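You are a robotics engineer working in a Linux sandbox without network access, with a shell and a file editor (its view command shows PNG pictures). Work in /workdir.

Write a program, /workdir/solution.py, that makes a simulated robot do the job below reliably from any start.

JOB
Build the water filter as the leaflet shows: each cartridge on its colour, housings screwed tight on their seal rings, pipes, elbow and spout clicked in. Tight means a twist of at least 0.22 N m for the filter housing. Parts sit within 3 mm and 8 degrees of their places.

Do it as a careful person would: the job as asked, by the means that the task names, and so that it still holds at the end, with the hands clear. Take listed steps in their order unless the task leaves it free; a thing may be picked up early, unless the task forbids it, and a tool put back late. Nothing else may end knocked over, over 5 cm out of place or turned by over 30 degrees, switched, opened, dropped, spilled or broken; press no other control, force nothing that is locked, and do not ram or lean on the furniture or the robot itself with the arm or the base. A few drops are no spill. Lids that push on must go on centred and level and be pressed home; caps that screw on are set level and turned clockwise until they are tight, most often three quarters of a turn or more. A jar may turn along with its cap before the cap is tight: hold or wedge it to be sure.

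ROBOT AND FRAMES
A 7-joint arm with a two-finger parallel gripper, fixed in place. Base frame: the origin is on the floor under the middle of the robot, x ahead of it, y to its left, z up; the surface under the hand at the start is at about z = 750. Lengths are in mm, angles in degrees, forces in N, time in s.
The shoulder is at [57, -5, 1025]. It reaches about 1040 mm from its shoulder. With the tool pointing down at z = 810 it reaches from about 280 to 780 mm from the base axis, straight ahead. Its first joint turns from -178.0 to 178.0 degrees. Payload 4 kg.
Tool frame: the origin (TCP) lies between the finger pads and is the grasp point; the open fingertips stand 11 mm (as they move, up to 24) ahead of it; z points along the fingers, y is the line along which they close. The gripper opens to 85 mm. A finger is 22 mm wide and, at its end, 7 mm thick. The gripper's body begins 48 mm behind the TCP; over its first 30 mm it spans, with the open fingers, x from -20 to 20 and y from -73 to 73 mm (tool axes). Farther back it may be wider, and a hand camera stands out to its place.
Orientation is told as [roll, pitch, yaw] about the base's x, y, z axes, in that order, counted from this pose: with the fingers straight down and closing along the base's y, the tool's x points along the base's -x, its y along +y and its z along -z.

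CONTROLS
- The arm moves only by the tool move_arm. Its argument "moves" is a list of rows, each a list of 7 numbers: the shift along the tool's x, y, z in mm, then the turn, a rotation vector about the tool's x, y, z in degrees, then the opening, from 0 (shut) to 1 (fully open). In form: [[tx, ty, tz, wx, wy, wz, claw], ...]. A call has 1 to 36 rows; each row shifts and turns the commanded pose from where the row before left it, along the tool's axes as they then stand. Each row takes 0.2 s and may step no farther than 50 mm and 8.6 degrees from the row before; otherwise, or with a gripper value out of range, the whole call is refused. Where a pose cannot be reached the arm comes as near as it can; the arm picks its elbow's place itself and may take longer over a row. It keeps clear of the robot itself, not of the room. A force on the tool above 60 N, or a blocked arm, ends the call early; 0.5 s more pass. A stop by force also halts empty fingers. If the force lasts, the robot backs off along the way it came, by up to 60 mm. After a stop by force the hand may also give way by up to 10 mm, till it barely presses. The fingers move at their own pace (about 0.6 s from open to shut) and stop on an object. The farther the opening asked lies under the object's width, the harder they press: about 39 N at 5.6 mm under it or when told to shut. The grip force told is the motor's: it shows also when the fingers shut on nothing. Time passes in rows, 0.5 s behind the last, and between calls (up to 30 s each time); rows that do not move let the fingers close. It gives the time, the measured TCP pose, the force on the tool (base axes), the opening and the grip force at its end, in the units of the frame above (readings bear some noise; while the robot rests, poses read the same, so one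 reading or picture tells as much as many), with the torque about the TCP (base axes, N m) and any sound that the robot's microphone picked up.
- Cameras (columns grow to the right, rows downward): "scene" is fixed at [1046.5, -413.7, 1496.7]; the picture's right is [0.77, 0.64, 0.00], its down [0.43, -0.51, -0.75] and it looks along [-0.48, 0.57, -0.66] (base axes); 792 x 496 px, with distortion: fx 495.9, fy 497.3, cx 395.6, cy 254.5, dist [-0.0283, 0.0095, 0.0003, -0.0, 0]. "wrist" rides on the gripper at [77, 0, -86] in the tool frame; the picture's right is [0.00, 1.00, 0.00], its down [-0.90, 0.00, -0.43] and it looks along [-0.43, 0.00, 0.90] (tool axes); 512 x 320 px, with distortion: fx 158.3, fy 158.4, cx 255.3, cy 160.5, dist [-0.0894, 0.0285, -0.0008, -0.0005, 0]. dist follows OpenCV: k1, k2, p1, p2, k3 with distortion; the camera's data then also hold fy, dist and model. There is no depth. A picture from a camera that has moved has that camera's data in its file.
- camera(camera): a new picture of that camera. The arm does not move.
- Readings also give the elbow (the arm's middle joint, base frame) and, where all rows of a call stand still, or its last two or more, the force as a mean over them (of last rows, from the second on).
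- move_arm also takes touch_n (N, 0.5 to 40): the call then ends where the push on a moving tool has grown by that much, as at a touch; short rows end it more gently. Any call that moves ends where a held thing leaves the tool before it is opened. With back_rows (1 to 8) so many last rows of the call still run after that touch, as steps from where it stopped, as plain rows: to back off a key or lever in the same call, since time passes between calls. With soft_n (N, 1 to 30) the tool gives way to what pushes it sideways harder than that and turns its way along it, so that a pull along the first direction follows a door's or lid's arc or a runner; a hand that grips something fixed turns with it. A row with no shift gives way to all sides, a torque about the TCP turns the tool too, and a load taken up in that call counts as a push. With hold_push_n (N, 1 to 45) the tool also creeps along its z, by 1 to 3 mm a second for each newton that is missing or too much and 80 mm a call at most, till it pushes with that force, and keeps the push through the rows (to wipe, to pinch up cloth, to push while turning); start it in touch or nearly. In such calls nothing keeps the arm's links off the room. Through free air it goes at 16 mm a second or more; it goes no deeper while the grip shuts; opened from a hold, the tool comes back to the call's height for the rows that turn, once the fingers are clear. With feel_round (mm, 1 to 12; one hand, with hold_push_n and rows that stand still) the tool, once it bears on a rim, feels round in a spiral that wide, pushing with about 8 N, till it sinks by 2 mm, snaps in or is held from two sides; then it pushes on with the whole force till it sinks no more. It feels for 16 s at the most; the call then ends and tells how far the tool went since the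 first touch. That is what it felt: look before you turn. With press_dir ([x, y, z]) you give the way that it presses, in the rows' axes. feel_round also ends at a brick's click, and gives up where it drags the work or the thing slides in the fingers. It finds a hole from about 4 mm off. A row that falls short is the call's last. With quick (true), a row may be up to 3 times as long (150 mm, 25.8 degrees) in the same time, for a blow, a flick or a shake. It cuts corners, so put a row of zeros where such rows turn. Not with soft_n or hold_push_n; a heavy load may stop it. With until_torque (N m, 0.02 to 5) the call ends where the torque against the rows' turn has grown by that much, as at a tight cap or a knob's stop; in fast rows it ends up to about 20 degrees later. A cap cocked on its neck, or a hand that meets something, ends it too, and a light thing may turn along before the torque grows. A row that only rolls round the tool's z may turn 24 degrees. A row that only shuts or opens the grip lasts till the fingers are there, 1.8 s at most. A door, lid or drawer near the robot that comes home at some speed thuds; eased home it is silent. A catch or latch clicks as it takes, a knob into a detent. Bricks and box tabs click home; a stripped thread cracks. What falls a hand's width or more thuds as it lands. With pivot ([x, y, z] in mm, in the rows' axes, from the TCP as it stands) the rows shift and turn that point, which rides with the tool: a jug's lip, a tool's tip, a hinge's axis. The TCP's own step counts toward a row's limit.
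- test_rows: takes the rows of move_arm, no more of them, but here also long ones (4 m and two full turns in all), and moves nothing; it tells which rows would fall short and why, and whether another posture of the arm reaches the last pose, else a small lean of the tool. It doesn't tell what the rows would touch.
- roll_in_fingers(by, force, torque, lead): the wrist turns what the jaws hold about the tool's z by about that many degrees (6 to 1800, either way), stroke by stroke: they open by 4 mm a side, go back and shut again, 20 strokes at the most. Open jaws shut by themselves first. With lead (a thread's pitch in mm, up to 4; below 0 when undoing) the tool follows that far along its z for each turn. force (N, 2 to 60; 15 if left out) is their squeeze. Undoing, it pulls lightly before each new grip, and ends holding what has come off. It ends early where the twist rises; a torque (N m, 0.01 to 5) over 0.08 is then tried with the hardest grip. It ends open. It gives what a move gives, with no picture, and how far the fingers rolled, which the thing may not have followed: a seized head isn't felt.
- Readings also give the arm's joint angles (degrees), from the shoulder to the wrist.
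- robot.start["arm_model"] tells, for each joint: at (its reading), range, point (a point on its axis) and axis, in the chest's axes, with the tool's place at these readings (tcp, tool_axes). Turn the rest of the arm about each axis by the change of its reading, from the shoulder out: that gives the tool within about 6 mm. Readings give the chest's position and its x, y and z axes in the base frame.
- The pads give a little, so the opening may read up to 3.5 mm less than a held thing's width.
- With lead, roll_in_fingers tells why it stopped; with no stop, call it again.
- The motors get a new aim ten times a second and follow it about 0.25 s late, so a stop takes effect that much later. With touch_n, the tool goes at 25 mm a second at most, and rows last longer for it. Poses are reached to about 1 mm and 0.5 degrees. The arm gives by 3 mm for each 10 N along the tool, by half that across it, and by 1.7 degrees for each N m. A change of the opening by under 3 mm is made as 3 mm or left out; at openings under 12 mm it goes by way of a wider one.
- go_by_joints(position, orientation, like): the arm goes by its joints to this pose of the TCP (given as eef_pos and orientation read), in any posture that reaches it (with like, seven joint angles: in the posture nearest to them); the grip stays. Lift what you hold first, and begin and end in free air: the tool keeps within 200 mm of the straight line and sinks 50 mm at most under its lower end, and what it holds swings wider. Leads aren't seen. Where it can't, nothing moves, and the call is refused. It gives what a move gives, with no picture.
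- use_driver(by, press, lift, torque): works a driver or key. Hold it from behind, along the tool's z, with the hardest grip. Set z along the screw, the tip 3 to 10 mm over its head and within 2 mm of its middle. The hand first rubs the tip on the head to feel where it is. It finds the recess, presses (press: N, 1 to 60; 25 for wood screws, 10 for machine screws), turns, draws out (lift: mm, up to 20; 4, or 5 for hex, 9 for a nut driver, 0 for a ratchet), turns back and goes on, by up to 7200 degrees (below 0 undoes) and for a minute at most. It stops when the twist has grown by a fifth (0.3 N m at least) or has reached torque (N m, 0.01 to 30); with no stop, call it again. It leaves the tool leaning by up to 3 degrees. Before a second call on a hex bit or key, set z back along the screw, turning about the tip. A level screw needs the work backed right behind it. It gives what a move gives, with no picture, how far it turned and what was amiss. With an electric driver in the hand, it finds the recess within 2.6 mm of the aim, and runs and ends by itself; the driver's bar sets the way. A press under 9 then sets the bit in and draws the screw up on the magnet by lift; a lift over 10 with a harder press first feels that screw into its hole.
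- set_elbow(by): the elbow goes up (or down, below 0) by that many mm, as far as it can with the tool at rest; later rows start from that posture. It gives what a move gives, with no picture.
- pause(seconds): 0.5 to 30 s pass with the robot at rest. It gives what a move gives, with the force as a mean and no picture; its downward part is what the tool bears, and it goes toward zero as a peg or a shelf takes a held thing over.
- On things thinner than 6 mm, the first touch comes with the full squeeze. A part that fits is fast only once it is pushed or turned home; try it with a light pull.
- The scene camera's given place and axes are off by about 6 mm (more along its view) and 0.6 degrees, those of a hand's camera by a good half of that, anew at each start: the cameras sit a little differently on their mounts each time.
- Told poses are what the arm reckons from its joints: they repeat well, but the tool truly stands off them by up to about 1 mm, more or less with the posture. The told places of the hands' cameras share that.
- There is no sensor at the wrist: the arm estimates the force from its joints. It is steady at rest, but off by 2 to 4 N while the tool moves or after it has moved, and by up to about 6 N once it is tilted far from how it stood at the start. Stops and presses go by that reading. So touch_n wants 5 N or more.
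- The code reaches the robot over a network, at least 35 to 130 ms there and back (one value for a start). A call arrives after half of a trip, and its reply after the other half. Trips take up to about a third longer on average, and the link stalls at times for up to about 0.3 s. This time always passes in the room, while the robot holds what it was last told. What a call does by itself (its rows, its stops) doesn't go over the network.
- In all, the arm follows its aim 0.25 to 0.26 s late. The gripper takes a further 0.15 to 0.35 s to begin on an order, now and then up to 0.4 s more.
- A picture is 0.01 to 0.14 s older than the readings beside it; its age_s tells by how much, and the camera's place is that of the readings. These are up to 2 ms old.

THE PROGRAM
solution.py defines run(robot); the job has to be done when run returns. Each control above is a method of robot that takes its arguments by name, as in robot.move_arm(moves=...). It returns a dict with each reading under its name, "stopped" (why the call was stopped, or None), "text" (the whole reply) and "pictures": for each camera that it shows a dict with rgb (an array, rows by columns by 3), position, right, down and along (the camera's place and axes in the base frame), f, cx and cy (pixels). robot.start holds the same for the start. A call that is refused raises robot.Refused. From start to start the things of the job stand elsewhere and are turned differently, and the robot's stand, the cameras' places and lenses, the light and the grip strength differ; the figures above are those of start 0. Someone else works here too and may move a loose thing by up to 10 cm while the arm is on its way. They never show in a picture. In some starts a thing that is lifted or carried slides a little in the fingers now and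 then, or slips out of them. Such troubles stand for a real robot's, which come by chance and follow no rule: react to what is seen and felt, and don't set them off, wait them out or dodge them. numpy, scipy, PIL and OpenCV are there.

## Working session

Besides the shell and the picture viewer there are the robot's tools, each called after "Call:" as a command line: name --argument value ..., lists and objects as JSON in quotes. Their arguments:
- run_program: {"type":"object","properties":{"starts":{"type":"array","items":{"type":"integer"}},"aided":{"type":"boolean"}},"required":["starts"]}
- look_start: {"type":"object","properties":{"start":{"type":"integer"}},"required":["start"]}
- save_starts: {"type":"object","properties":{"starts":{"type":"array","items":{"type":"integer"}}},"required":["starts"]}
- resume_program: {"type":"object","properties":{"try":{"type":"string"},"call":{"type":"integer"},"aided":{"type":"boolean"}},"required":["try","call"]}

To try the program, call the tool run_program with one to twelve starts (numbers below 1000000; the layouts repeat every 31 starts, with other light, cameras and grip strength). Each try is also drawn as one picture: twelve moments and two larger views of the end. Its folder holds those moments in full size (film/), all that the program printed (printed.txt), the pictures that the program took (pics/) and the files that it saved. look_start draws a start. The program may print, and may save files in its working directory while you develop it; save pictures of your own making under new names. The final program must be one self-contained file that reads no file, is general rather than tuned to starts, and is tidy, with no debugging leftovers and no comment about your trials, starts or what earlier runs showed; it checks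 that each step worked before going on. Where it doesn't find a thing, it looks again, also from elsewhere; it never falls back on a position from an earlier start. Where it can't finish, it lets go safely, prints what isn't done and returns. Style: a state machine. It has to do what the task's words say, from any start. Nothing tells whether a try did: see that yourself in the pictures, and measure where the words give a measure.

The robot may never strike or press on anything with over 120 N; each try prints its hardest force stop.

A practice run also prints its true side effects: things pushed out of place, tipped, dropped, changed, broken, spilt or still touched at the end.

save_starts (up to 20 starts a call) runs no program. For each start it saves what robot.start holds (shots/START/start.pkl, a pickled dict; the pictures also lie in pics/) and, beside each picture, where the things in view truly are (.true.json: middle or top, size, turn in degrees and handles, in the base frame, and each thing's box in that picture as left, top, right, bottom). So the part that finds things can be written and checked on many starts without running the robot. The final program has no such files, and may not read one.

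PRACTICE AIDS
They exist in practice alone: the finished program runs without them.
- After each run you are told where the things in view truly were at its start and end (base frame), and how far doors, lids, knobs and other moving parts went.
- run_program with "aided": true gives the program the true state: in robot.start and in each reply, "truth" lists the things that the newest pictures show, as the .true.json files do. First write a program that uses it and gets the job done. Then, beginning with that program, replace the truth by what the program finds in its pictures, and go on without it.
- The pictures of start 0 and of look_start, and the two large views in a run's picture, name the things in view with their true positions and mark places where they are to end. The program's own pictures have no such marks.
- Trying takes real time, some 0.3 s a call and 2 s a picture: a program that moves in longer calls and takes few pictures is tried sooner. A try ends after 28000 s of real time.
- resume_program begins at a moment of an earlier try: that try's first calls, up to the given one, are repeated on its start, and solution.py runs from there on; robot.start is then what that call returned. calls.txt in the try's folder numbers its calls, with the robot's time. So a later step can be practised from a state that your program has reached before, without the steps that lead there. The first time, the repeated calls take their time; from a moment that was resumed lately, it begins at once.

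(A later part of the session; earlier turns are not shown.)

```bash
cd /workdir; grep -v "^jump" $(ls -d runs/* | tail -1)/log.txt | sed 's/  */ /g' | cut -c1-210
```

```text
cal [-1.57 1.44 -4.06 0.1 0.2 -0.06] [-0.76 0.44 0.04 0.02 0.06 0.09]
mv t 38.9 p [357.4 432.8 924.6] err [ 0.03 -0.11 -0.4 ] 0.15 F [-0.7 2.2 0. ] M [-0.32 0.04 0.01] w 85.1 0.2 
found link pipe [406.45 412.62 771.8 ] [407.0, 412.0, 773.0] [ 0.01 -0. 1. ] 0.9576271186440678 [0.21 0.38 0.97 1.3 0.9 0.39]
open 70 t 40.2 p [357. 432.8 925.3] err [-0.37 -0.11 0.3 ] 0.11 F [-0.18 1.85 -0.3 ] M [-0.26 0.11 0.02] w 70.4 0.1 
mv t 44.6 p [406.6 412.5 823.7] err [ 0.04 -0.1 0.13] 0.28 F [-0.9 2.8 0.1] M [-0.28 0.08 0.2 ] w 70.4 0.0 
mv t 46.0 p [406.8 412.4 793.7] err [ 0.24 -0.2 0.13] 0.28 F [0.1 1.4 0.2] M [-0.09 0.13 0.25] w 70.4 0.0 
open 0 t 47.6 p [406.5 412.1 794. ] err [-0.06 -0.5 0.43] 0.37 F [-1.01 1.25 -0.56] M [-0.07 -0.02 0.12] w 56.0 33.6 
up t 48.8 p [406.2 413.1 853.9] err [-0.36 0.5 0.33] 0.37 F [-0.9 1.7 -0.9] M [-0.23 0.02 0.1 ] w 56.0 34.5 
inhand [ 1.71 0.55 -1.85 -0.57 -0.23 -0.52] 0.7894414165313665 [0.44 0.1 0.65 0.43 0.61 0.46]
up t 49.9 p [406.3 412.7 924.2] err [-0.26 0.1 0.63] 0.45 F [ 0. 1.5 -0.8] M [-0.28 0.04 0.06] w 56.0 34.1 
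mv t 55.6 p [471.4 264. 845.9] err [ 0.56 0.1 -0. ] 0.21 F [-0.5 1.6 -0.7] M [-0.15 0.09 0.15] w 56.0 33.6 
corr t 56.5 p [471.4 263.9 845.9] err [ 1.13 0.09 -0. ] 0.39 F [-0.3 0.6 0.2] M [0. 0.14 0.15] w 56.0 33.7 
 left [ 0.4 0.4 0. -0.03 0.15 -0.37]
corr t 57.5 p [470.3 264. 845.8] err [ 0.59 0.18 -0.11] 0.48 F [-0.1 2.4 -0.5] M [-0.18 0.19 0.22] w 56.0 33.8 
 left [-0.32 -0.44 0.1 -0.03 0.16 0.13]
inhand [ 0.28 0.36 -0.35 0.58 0.68 0.3 ] 0.8295135931054083 [0.44 0.11 0.64 0.42 0.62 0.48]
mv t 58.6 p [471.5 264.1 843.9] err [1.11 0.14 0.35] 0.11 F [-1.9 1.7 0.3] M [-0.09 -0.11 0.25] w 56.0 34.2 
corr t 59.5 p [469.9 263.7 843.8] err [ 0.62 -0.13 0.61] 0.14 F [ 0.2 1.4 -0.1] M [-0.15 0.02 0.27] w 56.0 33.7 
 left [-0.53 -0.16 -0.25 -0.05 0.03 -0.07]
corr t 60.5 p [470.1 264.1 843.5] err [0.34 0.01 0.56] 0.21 F [-0.5 1.5 1.8] M [-0.07 0. 0.32] w 56.0 33.8 
 left [-0.11 -0.3 0.05 -0.05 0.03 -0.07]
ins t 61.7 p [470.6 264.3 843.1] err [0.84 0.21 1.66] 0.21 F [-0.05 1.86 4.13] M [-0.11 0.02 0.32] w 56.0 33.0 
ins t 62.9 p [471.4 264.2 841.6] err [1.64 0.11 1.66] 0.32 F [0.29 1.63 3.39] M [-0.01 -0.21 0.26] w 56.0 33.6 
ins t 64.0 p [471.6 264.1 841.3] err [1.84 0.01 2.86] 0.37 F [-0.28 1.82 5.44] M [-0.01 -0.22 0.29] w 56.0 34.0 
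ins t 65.2 p [471.8 264. 839.8] err [ 2.04 -0.09 2.86] 0.23 F [0.29 1.49 6.16] M [-0.14 -0.04 0.28] w 56.0 33.9 
ins t 66.3 p [471.8 264. 837.9] err [ 2.04 -0.09 2.46] 0.32 F [0.89 1.31 6.16] M [-0.07 0.06 0.35] w 56.0 33.8 
ins t 67.5 p [471.7 264. 837.4] err [ 1.94 -0.09 3.46] 0.32 F [0.46 0.98 7.91] M [-0.13 0.13 0.34] w 56.0 34.2 
ins t 68.7 p [471.8 263.9 836.7] err [ 2.04 -0.19 4.26] 0.32 F [-0.52 0.61 9.21] M [-0.15 0.05 0.34] w 56.0 33.9 
ins t 69.8 p [471.8 263.9 836.3] err [ 2.04 -0.19 5.36] 0.32 F [-0.86 0.09 11.12] M [-0.12 0.16 0.34] w 56.0 33.8 
ins t 71.0 p [471.9 263.8 836.1] err [ 2.14 -0.29 6.66] 0.32 F [-1.18 0.33 13.2 ] M [-0.27 0.19 0.32] w 56.0 33.6 
ins t 72.2 p [471.9 263.8 835.6] err [ 2.14 -0.29 7.66] 0.32 F [-1.99 -0.02 14.92] M [-0.26 0.17 0.33] w 56.0 34.3 
ins t 73.3 p [472.1 264. 831.9] err [ 2.34 -0.09 5.46] 0.30 F [-0.77 0.32 12.61] M [-0.15 0.27 0.26] w 56.0 33.9 {'heard': 'snap'}
ins t 74.5 p [472. 264. 831.8] err [ 2.24 -0.09 6.86] 0.32 F [-0.91 1.13 13.91] M [-0.2 0.25 0.39] w 56.0 34.0 
ins t 75.7 p [472.1 264. 831.8] err [ 2.34 -0.09 8.36] 0.32 F [-1.84 0.53 17.47] M [-0.15 0.32 0.34] w 56.0 34.4 
ins t 76.8 p [472.1 264.1 831.8] err [2.34 0.01 9.86] 0.37 F [-2.32 0.22 19.24] M [-0.27 0.23 0.33] w 56.0 33.7 
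ins t 78.0 p [472.2 264.1 831.7] err [ 2.44 0.01 11.26] 0.43 F [-3.26 -0.44 22.85] M [-0.21 0.28 0.37] w 56.0 34.0 
ins t 79.2 p [472.2 264.2 831.7] err [ 2.44 0.11 12.76] 0.43 F [-3.86 -0.88 24.71] M [-0.17 0.3 0.28] w 56.0 33.7 
back t 80.5 p [472.2 264.2 831.7] err [2.44 0.11 6.76] 0.43 F [-0.07 0.52 15.21] M [-0.07 0.24 0.33] w 56.0 33.7 
pull t 81.7 p [472.2 264.2 831.7] err [2.44 0.11 5.26] 0.43 F [ 0.84 1.1 11.48] M [-0.02 0.23 0.39] w 56.0 33.9 
pull t 82.9 p [472.2 264.2 831.7] err [2.44 0.11 3.76] 0.43 F [1.34 1.45 9.52] M [0. 0.23 0.35] w 56.0 33.6 
pull t 84.0 p [472.1 264.2 831.7] err [2.34 0.11 2.26] 0.43 F [2.27 2.09 5.83] M [-0.06 0.13 0.38] w 56.0 34.0 
pull t 85.2 p [472.2 264.3 831.7] err [2.44 0.21 0.76] 0.37 F [1.47 2.67 4.32] M [-0.14 0.04 0.21] w 56.0 33.6 
mv t 86.0 p [472.1 264.2 831.7] err [2.34 0.11 5.76] 0.37 F [-0.4 1.4 11.9] M [-0.1 0.19 0.33] w 56.0 33.2 
open 70 t 87.6 p [472. 264.2 831.6] err [2.24 0.11 5.66] 0.37 F [-0.39 1.62 2.13] M [-0.15 0.12 0.23] w 70.4 0.2 
up t 88.7 p [470.3 263.8 886.4] err [ 0.54 -0.29 0.46] 0.43 F [-1.5 1.6 0. ] M [-0.26 0.01 0.11] w 70.4 0.0 
up t 89.8 p [470.2 263.8 956.7] err [ 0.44 -0.29 0.76] 0.43 F [-2.1 1.3 -0.8] M [-0.12 -0.17 -0.01] w 70.4 0.0 
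mv t 93.3 p [392.1 200. 925.1] err [0.26 1.09 0.1 ] 0.16 F [-1.4 -0.3 0.8] M [ 0.16 -0.09 0.01] w 70.4 0.1 
found seal ring [427.15 159.77 763.78] [428.0, 159.0, 766.0] [-0.02 -0. 1. ] 1.0 [0.1 0.1 0.51 1.32 1.56 7.95]
open 72 t 94.2 p [392.2 199.7 925.3] err [0.36 0.79 0.3 ] 0.10 F [-1.52 -0.26 0.86] M [ 0.16 -0.1 0.01] w 70.4 0.1 
mv t 97.5 p [426.9 160.3 798.6] err [ 0.01 0.58 -0.02] 0.09 F [-1.5 1.4 0.2] M [-0.16 -0.15 0.15] w 70.4 0.1 
mv t 98.7 p [427.1 159.5 779.1] err [ 0.21 -0.22 0.48] 0.22 F [-1.2 1.7 0.9] M [-0.26 -0.07 0.14] w 70.4 0.0 
open 61 t 100.2 p [427.1 159.6 779.2] err [ 0.21 -0.12 0.58] 0.22 F [-1.22 1.56 0.86] M [-0.24 -0.07 0.13] w 61.6 0.1 
open 57 t 101.5 p [427.2 159.9 779.3] err [0.31 0.18 0.68] 0.22 F [-1.44 1.44 -0.17] M [-0.29 -0.1 0.12] w 57.6 0.2 
open 54 t 102.7 p [427.3 159.9 779.5] err [0.41 0.18 0.88] 0.22 F [-1.22 1.91 0.29] M [-0.37 0. 0.11] w 53.3 0.4 
open 62 t 104.0 p [427.3 159.9 779.4] err [0.41 0.18 0.78] 0.22 F [-0.87 2.26 0.29] M [-0.35 0.02 0.11] w 61.9 0.1 
open 56.5 t 105.1 p [427.3 159.9 779.5] err [0.41 0.18 0.88] 0.22 F [-0.98 2.18 0.27] M [-0.32 -0.02 0.11] w 57.2 0.4 
up t 106.3 p [426.8 160. 839.8] err [-0.09 0.28 1.18] 0.22 F [-0.4 2.1 -1.1] M [-0.17 0.03 -0.15] w 57.2 0.7 
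inhand [-1.1 0.48 2.39 0.27 -0.83 0.01] 0.9097767931985578 [0.26 0.08 0.42 0.41 0.48 3. ]
mv t 107.8 p [548.3 282. 849.9] err [0.13 0.22 0.04] 0.10 F [-1. 1.8 -1.8] M [-0.21 0.02 0.1 ] w 56.9 0.0 
mv t 108.8 p [547.9 282.1 831. ] err [-0.27 0.32 1.14] 0.22 F [-1.8 2. -0.7] M [-0.12 -0.09 0.12] w 56.9 0.1 
corr t 109.7 p [548.6 281.9 830. ] err [0.17 0.44 1.29] 0.44 F [-1.4 1.2 0.5] M [-0.03 -0.12 0.12] w 56.9 0.1 
 left [ 0.39 0.22 -0.14 -0. 0.2 0.09]
corr t 110.7 p [548.1 282.1 829.9] err [0.1 0.76 1.33] 0.36 F [-0.8 2.2 -0.7] M [-0.17 -0.06 0.03] w 56.9 0.2 
 left [ 0.18 -0.27 -0.04 -0.2 -0.1 -0.21]
ringdown t 111.9 p [548.2 282.1 827.6] err [0.2 0.76 1.03] 0.36 F [-1.12 1.95 -0.6 ] M [-0.2 -0.12 0.04] w 56.9 0.0 
ringdown t 113.1 p [548.2 281.2 825.6] err [ 0.2 -0.14 1.03] 0.36 F [-1.05 1.75 0.14] M [-0.19 -0.09 0.03] w 56.9 0.0 
ringdown t 114.3 p [548. 281.2 823.6] err [ 0. -0.14 1.03] 0.36 F [-0.64 2.29 0.37] M [-0.33 -0.08 0.05] w 56.9 0.0 
ringdown t 115.4 p [548. 281.2 821.4] err [ 0. -0.14 0.83] 0.36 F [-1.43 1.49 0.47] M [-0.2 -0.14 0.03] w 56.9 0.1 
ringdown t 116.6 p [547.3 281.4 819.4] err [-0.7 0.06 0.83] 0.36 F [-1.65 1.32 0.49] M [-0.15 -0.23 -0.01] w 56.9 0.0 
ringdown t 117.8 p [547.8 281.6 817.2] err [-0.2 0.26 0.63] 0.36 F [-0.95 1.96 1.23] M [-0.29 -0.1 -0.05] w 56.9 0.1 
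ringdown t 118.9 p [547.9 281.6 815.4] err [-0.1 0.26 0.83] 0.36 F [-1.48 1.61 1.3 ] M [-0.19 -0.1 -0.05] w 56.9 0.0 
ringdown t 120.1 p [548. 281.7 813.4] err [0. 0.36 0.83] 0.36 F [-1.07 1. 2. ] M [-0.11 -0.03 -0.04] w 56.9 0.0 
open 70 t 121.4 p [548. 281.8 813.5] err [0. 0.46 0.93] 0.36 F [-0.97 0.93 1.98] M [-0.12 -0.03 -0.05] w 70.0 0.0 
up t 122.3 p [548. 281.7 854.2] err [0. 0.36 1.63] 0.45 F [-1.4 1.8 -1. ] M [-0.15 -0.09 0.02] w 70.0 0.1 
up t 123.8 p [547.6 281.7 954.2] err [-0.4 0.36 1.63] 0.45 F [-0.9 1.9 0.2] M [-0.16 0.02 0.04] w 70.0 0.1 
mv t 127.4 p [268.7 413.6 925. ] err [0.18 0.79 0. ] 0.12 F [-1.8 0.6 -0.2] M [-0.02 -0.14 0.19] w 70.0 0.1 
found carbon cartridge [319.09 398.46 802.37] [320.0, 397.0, 805.0] [0. 0. 1.] 0.788338765957873 [0.18 0.27 0.65 0.25 0.23 5.8 ]
open 55 t 128.7 p [268.9 413.3 925.2] err [0.38 0.49 0.2 ] 0.07 F [-1.17 0.82 -0.39] M [-0.05 -0.04 0.18] w 54.7 0.0 
mv t 133.2 p [318.5 398.7 850.5] err [-0.6 0.17 0.53] 0.19 F [-0.5 0.8 0.2] M [ 0.07 -0.1 0.05] w 54.7 0.0 
open 0 t 134.8 p [318.6 398.8 850.7] err [-0.5 0.27 0.73] 0.19 F [-0.94 1.02 -0.02] M [ 0.04 -0.2 0.05] w 38.3 33.7 
up t 136.2 p [318. 398.6 971.3] err [-1.1 0.07 1.33] 0.19 F [-1.3 0.2 -2.1] M [ 0.05 -0.01 0.05] w 38.3 33.5 
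inhand [ 0.18 -0.35 -0.93 -0.8 -0.59 -0. ] 0.7947948844344507 [0.74 0.12 0.95 0.22 0.55 3. ]
mv t 138.8 p [545.9 283.8 977.9] err [-1.09 1.52 1.28] 0.30 F [-1.7 2.2 -1.7] M [-0.19 0. 0.04] w 38.3 34.0 
mv t 140.8 p [546.8 282.8 907.3] err [-0.19 0.52 0.68] 0.22 F [-1.6 1.7 0.9] M [-0.14 0. 0.03] w 38.3 34.0 
corr t 141.7 p [546.9 282.4 906.7] err [-0.28 0.65 0.76] 0.14 F [-0.9 1.5 0.2] M [-0.06 0.13 0.05] w 38.3 34.0 
 left [ 0.02 -0.15 -0.08 0. 0.3 -0.01]
corr t 142.7 p [547.1 282.1 905.9] err [-0.17 0.47 0.03] 0.23 F [-1.2 1.9 -0.9] M [-0.03 0.09 0. ] w 38.3 33.4 
 left [-0.05 0.2 0.72 -0.3 -0.2 -0.01]
cartdown t 143.9 p [547.2 282.2 904.3] err [-0.07 0.57 0.43] 0.20 F [-0.65 1.97 -0.7 ] M [-0.08 0.17 -0.01] w 38.3 33.4 
cartdown t 145.1 p [547.3 282.2 902.5] err [0.03 0.57 0.63] 0.23 F [-1.91 2.78 0.27] M [-0.24 -0.04 -0.01] w 38.3 33.4 
cartdown t 146.3 p [547.3 282.2 900.3] err [0.03 0.57 0.43] 0.20 F [-0.84 1.76 0.03] M [-0.12 -0.02 0.05] w 38.3 33.9 
cartdown t 147.4 p [547.3 282.2 898.4] err [0.03 0.57 0.53] 0.23 F [-1.23 1.04 0.17] M [ 0.05 -0.04 0.03] w 38.3 34.0 
cartdown t 148.6 p [547.2 282.3 896. ] err [-0.07 0.67 0.13] 0.23 F [-1.71 2.94 0.61] M [-0.29 -0.13 0.02] w 38.3 34.8 
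cartdown t 149.8 p [547.3 282.3 894.7] err [0.03 0.67 0.83] 0.23 F [-1.16 2.1 0.48] M [-0.08 0.01 -0.01] w 38.3 34.0 
cartdown t 150.9 p [547.2 282.3 892.6] err [-0.07 0.67 0.73] 0.23 F [-0.9 1.73 0.28] M [-0.01 -0.02 -0.06] w 38.3 33.8 
cartdown t 152.1 p [547.5 282.4 890.3] err [0.23 0.77 0.43] 0.23 F [-2.29 2.3 -0.14] M [-0.2 -0.33 -0.13] w 38.3 34.1 
cartdown t 153.3 p [547.1 282. 888.5] err [-0.17 0.37 0.63] 0.40 F [ 0.03 1.7 -0.96] M [-0.05 -0.14 -0.03] w 38.3 33.7 
cartdown t 154.4 p [547.1 282.1 886.7] err [-0.17 0.47 0.83] 0.20 F [-1.2 0.54 0.57] M [ 0.05 -0.14 -0.02] w 38.3 33.4 
cartdown t 155.6 p [547.3 282.1 886.6] err [0.03 0.47 2.73] 0.23 F [-2.04 -0.04 3.87] M [ 0.02 -0.04 0. ] w 38.3 34.0 
cartdown t 156.8 p [547.1 282.1 886.6] err [-0.17 0.47 4.73] 0.20 F [-1.42 -0.31 7.03] M [-0.02 0.01 0. ] w 38.3 33.5 
cartdown t 157.9 p [547.5 282.1 886.5] err [0.23 0.47 6.63] 0.14 F [-2.1 -1.39 10.3 ] M [-0.01 0.16 0.01] w 38.3 33.8 
cartdown t 159.1 p [547.6 282.2 886.5] err [0.33 0.57 8.63] 0.14 F [-2.4 -1.78 12.94] M [-0.04 0.24 0.01] w 38.3 34.3 
open 60 t 160.8 p [547.6 282.3 886.6] err [0.33 0.67 8.73] 0.17 F [-0.12 1.34 0.92] M [-0.09 0.16 -0.04] w 60.5 0.1 
up t 161.9 p [546.8 282.3 938.8] err [-0.47 0.67 0.93] 0.20 F [-0.9 2.3 -1.1] M [-0.24 0.16 0.05] w 60.5 0.0 
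mv t 165.7 p [561.3 87. 967.9] err [ 0.5 0.4 -0.1] 0.32 F [-1.8 1.8 -0.4] M [-0.17 -0.18 -0.05] w 60.5 0.1 
found filter housing [584.34 40.03 817.84] [584.0, 38.0, 818.0] [-0.01 -0.02 1. ] 0.9759870694784237 [0.33 0.32 0.67 0.45 0.42 1.44]
open 55 t 167.0 p [561.2 86.9 967.8] err [ 0.4 0.3 -0.2] 0.26 F [-1.76 1.81 -0.25] M [-0.17 -0.17 -0.05] w 55.3 0.0 
mv t 172.4 p [584.3 38.3 887.4] err [ 0.44 -0.44 -0.1 ] 0.34 F [-1. 0.6 -0.2] M [0.03 0. 0.14] w 55.3 0.0 
open 0 t 174.2 p [584.3 37.9 887.3] err [ 0.44 -0.84 -0.2 ] 0.34 F [-1.26 0.65 -0.05] M [ 0.02 -0.06 0.14] w 34.4 33.5 
up t 175.7 p [ 583.9 38.5 1037.6] err [ 0.04 -0.24 0.1 ] 0.34 F [-3.1 2.1 -0.3] M [-0.16 -0.4 0.1 ] w 34.4 33.8 
inhand [-2.88 1.62 3.06 0.16 0.27 0. ] 0.9428549636051493 [0.38 0.16 0.62 0.22 0.17 3. ]
mv t 181.3 p [ 549. 280.2 1034.6] err [ 0.19 -0.34 -0.61] 0.27 F [ 0. 2.1 -1. ] M [-0.26 0.25 0.17] w 34.0 33.6 
corr t 182.3 p [ 549.2 280.7 1035.2] err [ 0.58 -0.17 -0.63] 0.44 F [-2. 2.2 0.1] M [-0.28 -0.03 0.08] w 34.0 33.4 
 left [-0.23 0.36 0.01 -0.3 -0.1 -0.31]
corr t 183.3 p [ 548.9 280.4 1035.3] err [ 0.66 -0.32 -0.54] 0.23 F [-0.7 0.9 -1.8] M [-0.19 0.14 0.06] w 34.0 33.9 
 left [-0.15 -0.06 -0.09 0.2 0.1 0.09]
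mv t 186.1 p [549.3 280.1 944.3] err [ 0.49 -0.44 -0.91] 0.46 F [-1.4 1.6 1.3] M [-0.25 0.06 0.17] w 34.0 33.7 
housedown t 187.4 p [549.6 279.9 942.8] err [ 0.79 -0.64 -0.91] 0.46 F [-0.62 1.75 0.75] M [-0.31 0.17 0.12] w 34.0 33.4 
housedown t 188.5 p [549.3 280.3 942. ] err [ 0.49 -0.24 -0.21] 0.33 F [-1.87 1.22 0.96] M [-0.21 0.03 0.11] w 34.0 33.6 
housedown t 189.7 p [548.9 280. 939.9] err [ 0.09 -0.54 -0.81] 0.24 F [-2.86 0.95 -1.15] M [-0.32 0.06 0.05] w 34.0 33.8 
housedown t 190.9 p [549. 280. 939.9] err [ 0.19 -0.54 0.69] 0.24 F [-4.26 1.09 0.86] M [-0.38 0.11 0.04] w 34.0 34.0 
housedown t 192.1 p [549. 280. 939.9] err [ 0.19 -0.54 2.19] 0.24 F [-4.86 0.81 3.61] M [-0.42 0.15 0.04] w 34.0 33.9 
housedown t 193.2 p [549. 280.1 939.8] err [ 0.19 -0.44 3.59] 0.24 F [-5.24 0.55 5.34] M [-0.45 0.17 0.04] w 34.0 33.4 
housedown t 194.4 p [549.1 280.1 939.8] err [ 0.29 -0.44 5.09] 0.24 F [-5.81 0.2 7.98] M [-0.46 0.23 0.04] w 34.0 33.3 
housedown t 195.6 p [549.1 280.1 939.8] err [ 0.29 -0.44 6.59] 0.24 F [-6.19 0.01 9.77] M [-0.48 0.26 0.05] w 34.0 33.5 
screw t 197.2 p [549. 280. 939.7] err [ 0.19 -0.54 6.64] 0.47 F [-6.38 -1.19 10.62] M [-0.25 0.11 0.07] w 34.0 33.7 
 q7 97.7
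screw t 198.8 p [548.9 279.9 939.5] err [ 0.09 -0.64 6.59] 0.29 F [-8.01 -2.12 10.98] M [-0.36 -0.07 -0.02] w 34.0 33.6 
 q7 79.6
screw t 200.3 p [548.9 279.6 939.2] err [ 0.09 -0.94 6.44] 0.24 F [-8.15 -2.77 10.66] M [-0.3 0.05 0.03] w 34.0 33.8 
 q7 62.3
screw t 201.9 p [548.7 279.8 939. ] err [-0.11 -0.74 6.39] 0.25 F [-8.76 -3.22 11.36] M [-0.19 0.07 0.15] w 34.0 33.7 
 q7 44.4
screw t 203.5 p [548.6 279.9 938.9] err [-0.21 -0.64 6.44] 0.35 F [-7.61 -1.5 10.34] M [-0.23 -0.01 0.09] w 34.0 33.5 
 q7 26.4
screw t 205.1 p [548.4 280.1 938.7] err [-0.41 -0.44 6.39] 0.43 F [-6.56 -0.91 10.97] M [-0.31 0.21 -0.12] w 34.0 34.0 
 q7 8.3
screw t 206.6 p [548.5 280.4 938.6] err [-0.31 -0.14 6.44] 0.52 F [-6.62 -0.04 11.06] M [-0.65 0.38 0.04] w 34.0 33.8 
 q7 -8.7
screw t 208.2 p [548.6 280.7 938.4] err [-0.21 0.16 6.39] 0.52 F [-7.33 0.28 10.8 ] M [-0.67 0.11 0.14] w 34.0 33.6 
 q7 -26.9
screw t 209.8 p [548.8 280.9 938.2] err [-0.01 0.36 6.34] 0.30 F [-5.26 1.16 9.3 ] M [-0.45 0.22 0.18] w 34.0 33.7 
 q7 -44.5
screw t 211.3 p [548.9 281.1 938.1] err [0.09 0.56 6.39] 0.26 F [-5.86 1.28 9.33] M [-0.12 0.34 0.15] w 34.0 34.2 
 q7 -62.3
screw t 212.9 p [549.1 281.1 937.9] err [0.29 0.56 6.34] 0.25 F [-4.1 1.61 8.44] M [-0.14 0.43 0.14] w 34.0 33.9 
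 q7 -80.4
screw t 214.4 p [549.4 281.1 937.7] err [0.59 0.56 6.29] 0.30 F [-5.37 1.22 9.14] M [-0.12 0.26 0.04] w 34.0 33.7 
 q7 -97.9
```

```bash
cd /workdir; ls -la . src dev runs; wc -l src/*.py dev/*.py
```

```text
.:
total 80
drwxr-xr-x  9 agent agent  4096 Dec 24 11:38 .
drwxr-xr-x 22 root  root   4096 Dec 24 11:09 ..
drwxr-xr-x  2 agent agent  4096 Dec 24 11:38 __pycache__
drwxr-xr-x  2 agent agent  4096 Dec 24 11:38 dev
drwxr-xr-x  2 agent agent  4096 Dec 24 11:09 pics
drwxr-xr-x 17 agent agent  4096 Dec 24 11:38 runs
drwxr-xr-x 33 agent agent  4096 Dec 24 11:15 shots
-rw-r--r--  1 agent agent 37623 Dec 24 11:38 solution.py
drwxr-xr-x  2 agent agent  4096 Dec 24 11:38 src
drwxr-xr-x  3 agent agent  4096 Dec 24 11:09 start0

dev:
total 17836
drwxr-xr-x 2 agent agent    4096 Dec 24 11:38 .
drwxr-xr-x 9 agent agent    4096 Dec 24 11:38 ..
-rw-r--r-- 1 agent agent     196 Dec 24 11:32 cal18.pkl
-rw-r--r-- 1 agent agent     196 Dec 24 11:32 cal29.pkl
-rw-r--r-- 1 agent agent     803 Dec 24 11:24 cam.py
-rw-r--r-- 1 agent agent    3199 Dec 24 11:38 e1.py
-rw-r--r-- 1 agent agent    2510 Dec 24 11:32 geo_base.py
-rw-r--r-- 1 agent agent    3472 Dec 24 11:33 geo_parts.py
-rw-r--r-- 1 agent agent    1423 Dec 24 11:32 lib.py
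-rw-r--r-- 1 agent agent 3135663 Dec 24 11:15 m0.png
-rw-r--r-- 1 agent agent 2991860 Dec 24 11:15 m12.png
-rw-r--r-- 1 agent agent 3285786 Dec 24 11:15 m18.png
-rw-r--r-- 1 agent agent 2933316 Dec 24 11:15 m24.png
-rw-r--r-- 1 agent agent  547800 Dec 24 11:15 m30.png
-rw-r--r-- 1 agent agent 3392894 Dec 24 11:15 m6.png
-rwxr-xr-x 1 agent agent     108 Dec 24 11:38 mk.sh
-rw-r--r-- 1 agent agent     306 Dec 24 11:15 mont.py
-rw-r--r-- 1 agent agent    1223 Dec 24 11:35 t.py
-rw-r--r-- 1 agent agent     329 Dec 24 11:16 truth.py
-rw-r--r-- 1 agent agent    3320 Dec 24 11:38 x2.py
-rw-r--r-- 1 agent agent    3743 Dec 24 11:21 x_head.py
-rw-r--r-- 1 agent agent 1899639 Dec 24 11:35 z.png

runs:
total 68
drwxr-xr-x 17 agent agent 4096 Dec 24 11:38 .
drwxr-xr-x  9 agent agent 4096 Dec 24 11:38 ..
drwxr-xr-x  3 agent agent 4096 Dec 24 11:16 003_start5
drwxr-xr-x  4 agent agent 4096 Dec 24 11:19 004_start0
drwxr-xr-x  4 agent agent 4096 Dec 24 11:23 005_start18
drwxr-xr-x  4 agent agent 4096 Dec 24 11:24 005_start29
drwxr-xr-x  4 agent agent 4096 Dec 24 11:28 006_start1
drwxr-xr-x  4 agent agent 4096 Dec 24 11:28 006_start14
drwxr-xr-x  4 agent agent 4096 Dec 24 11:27 006_start16
drwxr-xr-x  4 agent agent 4096 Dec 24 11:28 006_start20
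drwxr-xr-x  4 agent agent 4096 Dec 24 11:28 006_start22
drwxr-xr-x  4 agent agent 4096 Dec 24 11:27 006_start24
drwxr-xr-x  4 agent agent 4096 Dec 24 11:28 006_start26
drwxr-xr-x  4 agent agent 4096 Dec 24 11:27 006_start3
drwxr-xr-x  4 agent agent 4096 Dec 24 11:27 006_start5
drwxr-xr-x  4 agent agent 4096 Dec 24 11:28 006_start6
drwxr-xr-x  4 agent agent 4096 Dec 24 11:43 007_start29

src:
total 52
drwxr-xr-x 2 agent agent  4096 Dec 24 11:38 .
drwxr-xr-x 9 agent agent  4096 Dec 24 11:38 ..
-rw-r--r-- 1 agent agent  2400 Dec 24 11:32 a_head.py
-rw-r--r-- 1 agent agent  5227 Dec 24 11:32 b_shape.py
-rw-r--r-- 1 agent agent  1794 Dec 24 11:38 c_parts.py
-rw-r--r-- 1 agent agent 10601 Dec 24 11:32 d_view.py
-rw-r--r-- 1 agent agent  2495 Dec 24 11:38 e_hand.py
-rw-r--r-- 1 agent agent  8587 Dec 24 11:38 f_arm.py
   89 src/a_head.py
  102 src/b_shape.py
   28 src/c_parts.py
  198 src/d_view.py
   58 src/e_hand.py
  187 src/f_arm.py
   11 dev/cam.py
   57 dev/e1.py
   36 dev/geo_base.py
   58 dev/geo_parts.py
   29 dev/lib.py
    8 dev/mont.py
   18 dev/t.py
    7 dev/truth.py
   48 dev/x2.py
   68 dev/x_head.py
 1002 total
```

```bash
cd /workdir; cat src/a_head.py src/b_shape.py src/c_parts.py
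```

```text
"""Build the three-stage water filter of the leaflet.

The hand camera finds every part by its colours and its shape, and measures it again in the fingers.
A state machine takes the parts in the leaflet's order: pipes, elbow, seal rings, cartridges, housings, spout.
Lengths are in mm, angles in degrees, forces in N. A pose is a 4 x 4 matrix in the robot's base frame.
"""
from collections import namedtuple
from dataclasses import dataclass, field
from enum import Enum, auto

import cv2
import numpy as np
from scipy.optimize import least_squares
from scipy.spatial.transform import Rotation

cv2.setNumThreads(1)

# ---------------------------------------------------------------------------------------------- poses

X, Y, Z = np.eye(3)


def unit(v):
    v = np.asarray(v, float)
    return v / np.maximum(np.linalg.norm(v, axis=-1, keepdims=True), 1e-9)


def pose(rotation=np.eye(3), position=(0, 0, 0)):
    out = np.eye(4)
    out[:3, :3], out[:3, 3] = rotation, position
    return out


def shift(x, y=None, z=None):
    return pose(position=x if y is None else (x, y, z))


def turn(axis, angle):
    return pose(Rotation.from_rotvec(unit(axis) * angle, degrees=True).as_matrix())


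def twist(six):
    """The pose given by a shift and a rotation vector."""
    return pose(cv2.Rodrigues(np.radians(six[3:6]))[0], six[:3])


def untwist(T):
    return np.r_[T[:3, 3], Rotation.from_matrix(T[:3, :3]).as_rotvec(degrees=True)]


def inverse(T):
    return pose(T[:3, :3].T, -T[:3, :3].T @ T[:3, 3])


def apply(T, points):
    return np.asarray(points, float) @ T[:3, :3].T + T[:3, 3]


def about(point, T):
    """The motion T, carried out about a point instead of the origin."""
    return shift(point) @ T @ shift(-np.asarray(point, float))


def angle_between(a, b):
    return float(np.degrees(np.arccos(np.clip(unit(a) @ unit(b), -1, 1))))


def aligning(a, b):
    """The smallest turn that takes direction a to direction b."""
    axis = np.cross(a, b)
    return turn(axis if np.linalg.norm(axis) > 1e-9 else np.cross(a, [0.6, 0.48, 0.64]), angle_between(a, b))


def bearing(v):
    return float(np.degrees(np.arctan2(v[1], v[0])))


def heading(angle):
    return np.array([np.cos(np.radians(angle)), np.sin(np.radians(angle)), 0.0])


def wrap(angle):
    return (angle + 180) % 360 - 180


def ramp(value, zero, one):
    return np.clip((value - zero) / (one - zero), 0, 1)


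# ---------------------------------------------------------------------------------------------- shapes

WHITE, GREY, BLACK, CHROME, BLUE, GREEN, RED, SHADE, CLEAR = range(9)
NOTHING = -1

Rod = namedtuple('Rod', 'start end radius colour bore', defaults=[0.0])


def post(low, high, radius, colour, bore=0.0, at=(0, 0)):
    return Rod((*at, low), (*at, high), radius, colour, bore)


class Shape:
    """A solid made of coloured rods and tubes."""

    def __init__(self, rods):
        self.rods = rods
        self.start = np.array([rod.start for rod in rods], float)
        span = np.array([rod.end for rod in rods], float) - self.start
        self.length, self.axis = np.linalg.norm(span, axis=1), unit(span)
        self.radius, self.colour, self.bore = (np.array(column) for column in list(zip(*rods))[2:])
        self.skin = self._skin(4.0)
        self.middle = (self.skin.min(0) + self.skin.max(0)) / 2
        self.reach = np.linalg.norm(self.skin - self.middle, axis=1).max()

    def _circle(self, index, radius, spacing):
        """Radial directions round a rod, about `spacing` apart at that radius."""
        axis = self.axis[index]
        u = unit(np.cross(axis, X if abs(axis[0]) < 0.9 else Y))
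        angles = np.linspace(0, 2 * np.pi, 4 * max(2, round(np.pi * radius / spacing / 2)), endpoint=False)
        return np.outer(np.cos(angles), u) + np.outer(np.sin(angles), np.cross(axis, u))

    def _skin(self, spacing):
        points = []
        for i, rod in enumerate(self.rods):
            ring = self._circle(i, rod.radius, spacing) * rod.radius
            for along in np.linspace(0, self.length[i], 2 + int(self.length[i] / spacing / 1.5)):
                points.append(self.start[i] + along * self.axis[i] + ring)
        return np.vstack(points)

    def distance(self, points):
        """The distance of points from the solid; negative inside."""
        offset = np.asarray(points)[:, None] - self.start
        along = np.einsum('nmk,mk->nm', offset, self.axis)
        radial = np.sqrt(np.maximum(np.einsum('nmk,nmk->nm', offset, offset) - along ** 2, 0))
        across = np.maximum(radial - self.radius, np.where(self.bore > 0, self.bore - radial, -np.inf))
        beyond = np.maximum(-along, along - self.length)
        outside = np.hypot(np.maximum(across, 0), np.maximum(beyond, 0))
        return (outside + np.minimum(np.maximum(across, beyond), 0)).min(1)

    def cast(self, eye, rays):
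        """How far unit rays from the eye go until they hit, and the colour that they hit."""
        offset = eye - self.start
        height = np.einsum('mk,mk->m', offset, self.axis)
        offset = offset - height[:, None] * self.axis
        climb = rays @ self.axis.T
        climb = np.where(np.abs(climb) < 1e-6, 1e-6, climb)
        ends = -height / climb, (self.length - height) / climb
        square = np.maximum(1 - climb ** 2, 1e-9)
        nearest = -(rays @ offset.T) / square
        miss = np.einsum('mk,mk->m', offset, offset) - nearest ** 2 * square

        def crossing(radius):
            half = np.sqrt(np.maximum(radius ** 2 - miss, 0) / square)
            return nearest - half, nearest + half

        (near, far), (bore_near, bore_far) = crossing(self.radius), crossing(self.bore)
        enter, leave = np.maximum(near, np.minimum(*ends)), np.minimum(far, np.maximum(*ends))
        hollow = (self.bore > 0) & (enter > bore_near) & (enter < bore_far)
        enter = np.where(hollow, bore_far, enter)
        enter = np.where((enter < leave) & (enter > 0), enter, np.inf)
        rows, first = np.arange(len(rays)), enter.argmin(1)
        depth = enter[rows, first]
        colour = np.where(hollow[rows, first], SHADE, self.colour[first])
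        return depth, np.where(np.isfinite(depth), colour, NOTHING)

    def contours(self, eye, spacing):
        """Points on the rods' rims and flanks as seen from the eye, with tangents and the rods' colours."""
        points, tangents, colours = [], [], []

        def add(new, tangent, colour):
            points.append(new)
            tangents.append(np.broadcast_to(tangent, new.shape))
            colours.append(np.full(len(new), colour))

        for i, rod in enumerate(self.rods):
            start, axis, length = self.start[i], self.axis[i], self.length[i]
            for radius in (rod.radius, rod.bore) if rod.bore else (rod.radius,):
                ring = self._circle(i, radius, spacing)
                for along in (0, length):
                    add(start + along * axis + radius * ring, np.cross(axis, ring), rod.colour)
            toward = (eye - start) - axis * ((eye - start) @ axis)
            cosine = rod.radius / max(np.linalg.norm(toward), 1e-6)
            if cosine < 1:
                count = max(1, round(length * np.linalg.norm(toward) / np.linalg.norm(eye - start) / spacing))
                line = start + np.outer((np.arange(count) + 0.5) / count * length, axis)
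                for side in (-1, 1):
                    out = unit(toward) * cosine + side * np.cross(axis, unit(toward)) * np.sqrt(1 - cosine ** 2)
                    add(line + rod.radius * out, axis, rod.colour)
        return np.vstack(points), np.vstack(tangents), np.concatenate(colours)


# ---------------------------------------------------------------------------------------------- the kit

# The base's frame lies under its middle, with x from IN to OUT and the sockets on the -y side.
DECK, SOCKET_TOP, NECK_TOP = 35.5, 48.5, 51.2
BASE_HALF = np.array([152.0, 62.0])
PIPE_SEATS, INLET, OUTLET = ((-42.5, -42), (42.5, -42)), (-132, -42), (132, -42)
NECKS = ((-85, 22), (0, 22), (85, 22))
STEM, STEM_RADIUS = 12.0, 4.3

BASE = Shape([post(DECK, SOCKET_TOP, 8.7, BLUE, 4.6, (x + dx, y)) for x, y in PIPE_SEATS for dx in (-20, 20)]
             + [post(DECK, SOCKET_TOP, 8.8, GREY, 4.8, at) for at in (INLET, OUTLET)]
             + [post(DECK, NECK_TOP, 23.5, WHITE, 20.1, at) for at in NECKS])

# Each part's frame lies at its lowest point, with z up as it is mounted.
PIPE = Shape([rod for x in (-20, 20) for rod in (post(0, STEM, STEM_RADIUS, WHITE, at=(x, 0)),
                                                post(STEM, 36, 8, WHITE, at=(x, 0)))]
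             + [Rod((-13, 0, 29), (13, 0, 29), 6.25, BLUE)])
ELBOW = Shape([post(0, STEM, STEM_RADIUS, GREY), post(STEM, 36, 7.8, GREY),
               Rod((0, 0, 29), (-25.5, 0, 29), 7, GREY), Rod((-25.5, 0, 29), (-29, 0, 29), 7.9, RED)])
HOOK = [(0, 25 * np.cos(a) - 25, 113 + 25 * np.sin(a)) for a in np.linspace(0, np.pi, 9)] + [(0, -50, 105)]
SPOUT = Shape([post(0, STEM, STEM_RADIUS, CHROME), post(STEM, 38, 9, CHROME), post(38, 113, 5, CHROME)]
              + [Rod(start, end, 5, CHROME) for start, end in zip(HOOK, HOOK[1:])])
RING = Shape([post(0, 5, 29, RED, 24.5)])
SEDIMENT, CARBON, MINERAL = (Shape([post(0, 100, 19.3, colour, 5)]) for colour in (WHITE, BLACK, GREEN))
HOUSING = Shape([post(0, 10, 28, BLUE, 24), post(10, 96, 26.5, CLEAR, 24), post(96, 107, 28, BLUE),
                 post(107, 127, 17, BLUE)])
```

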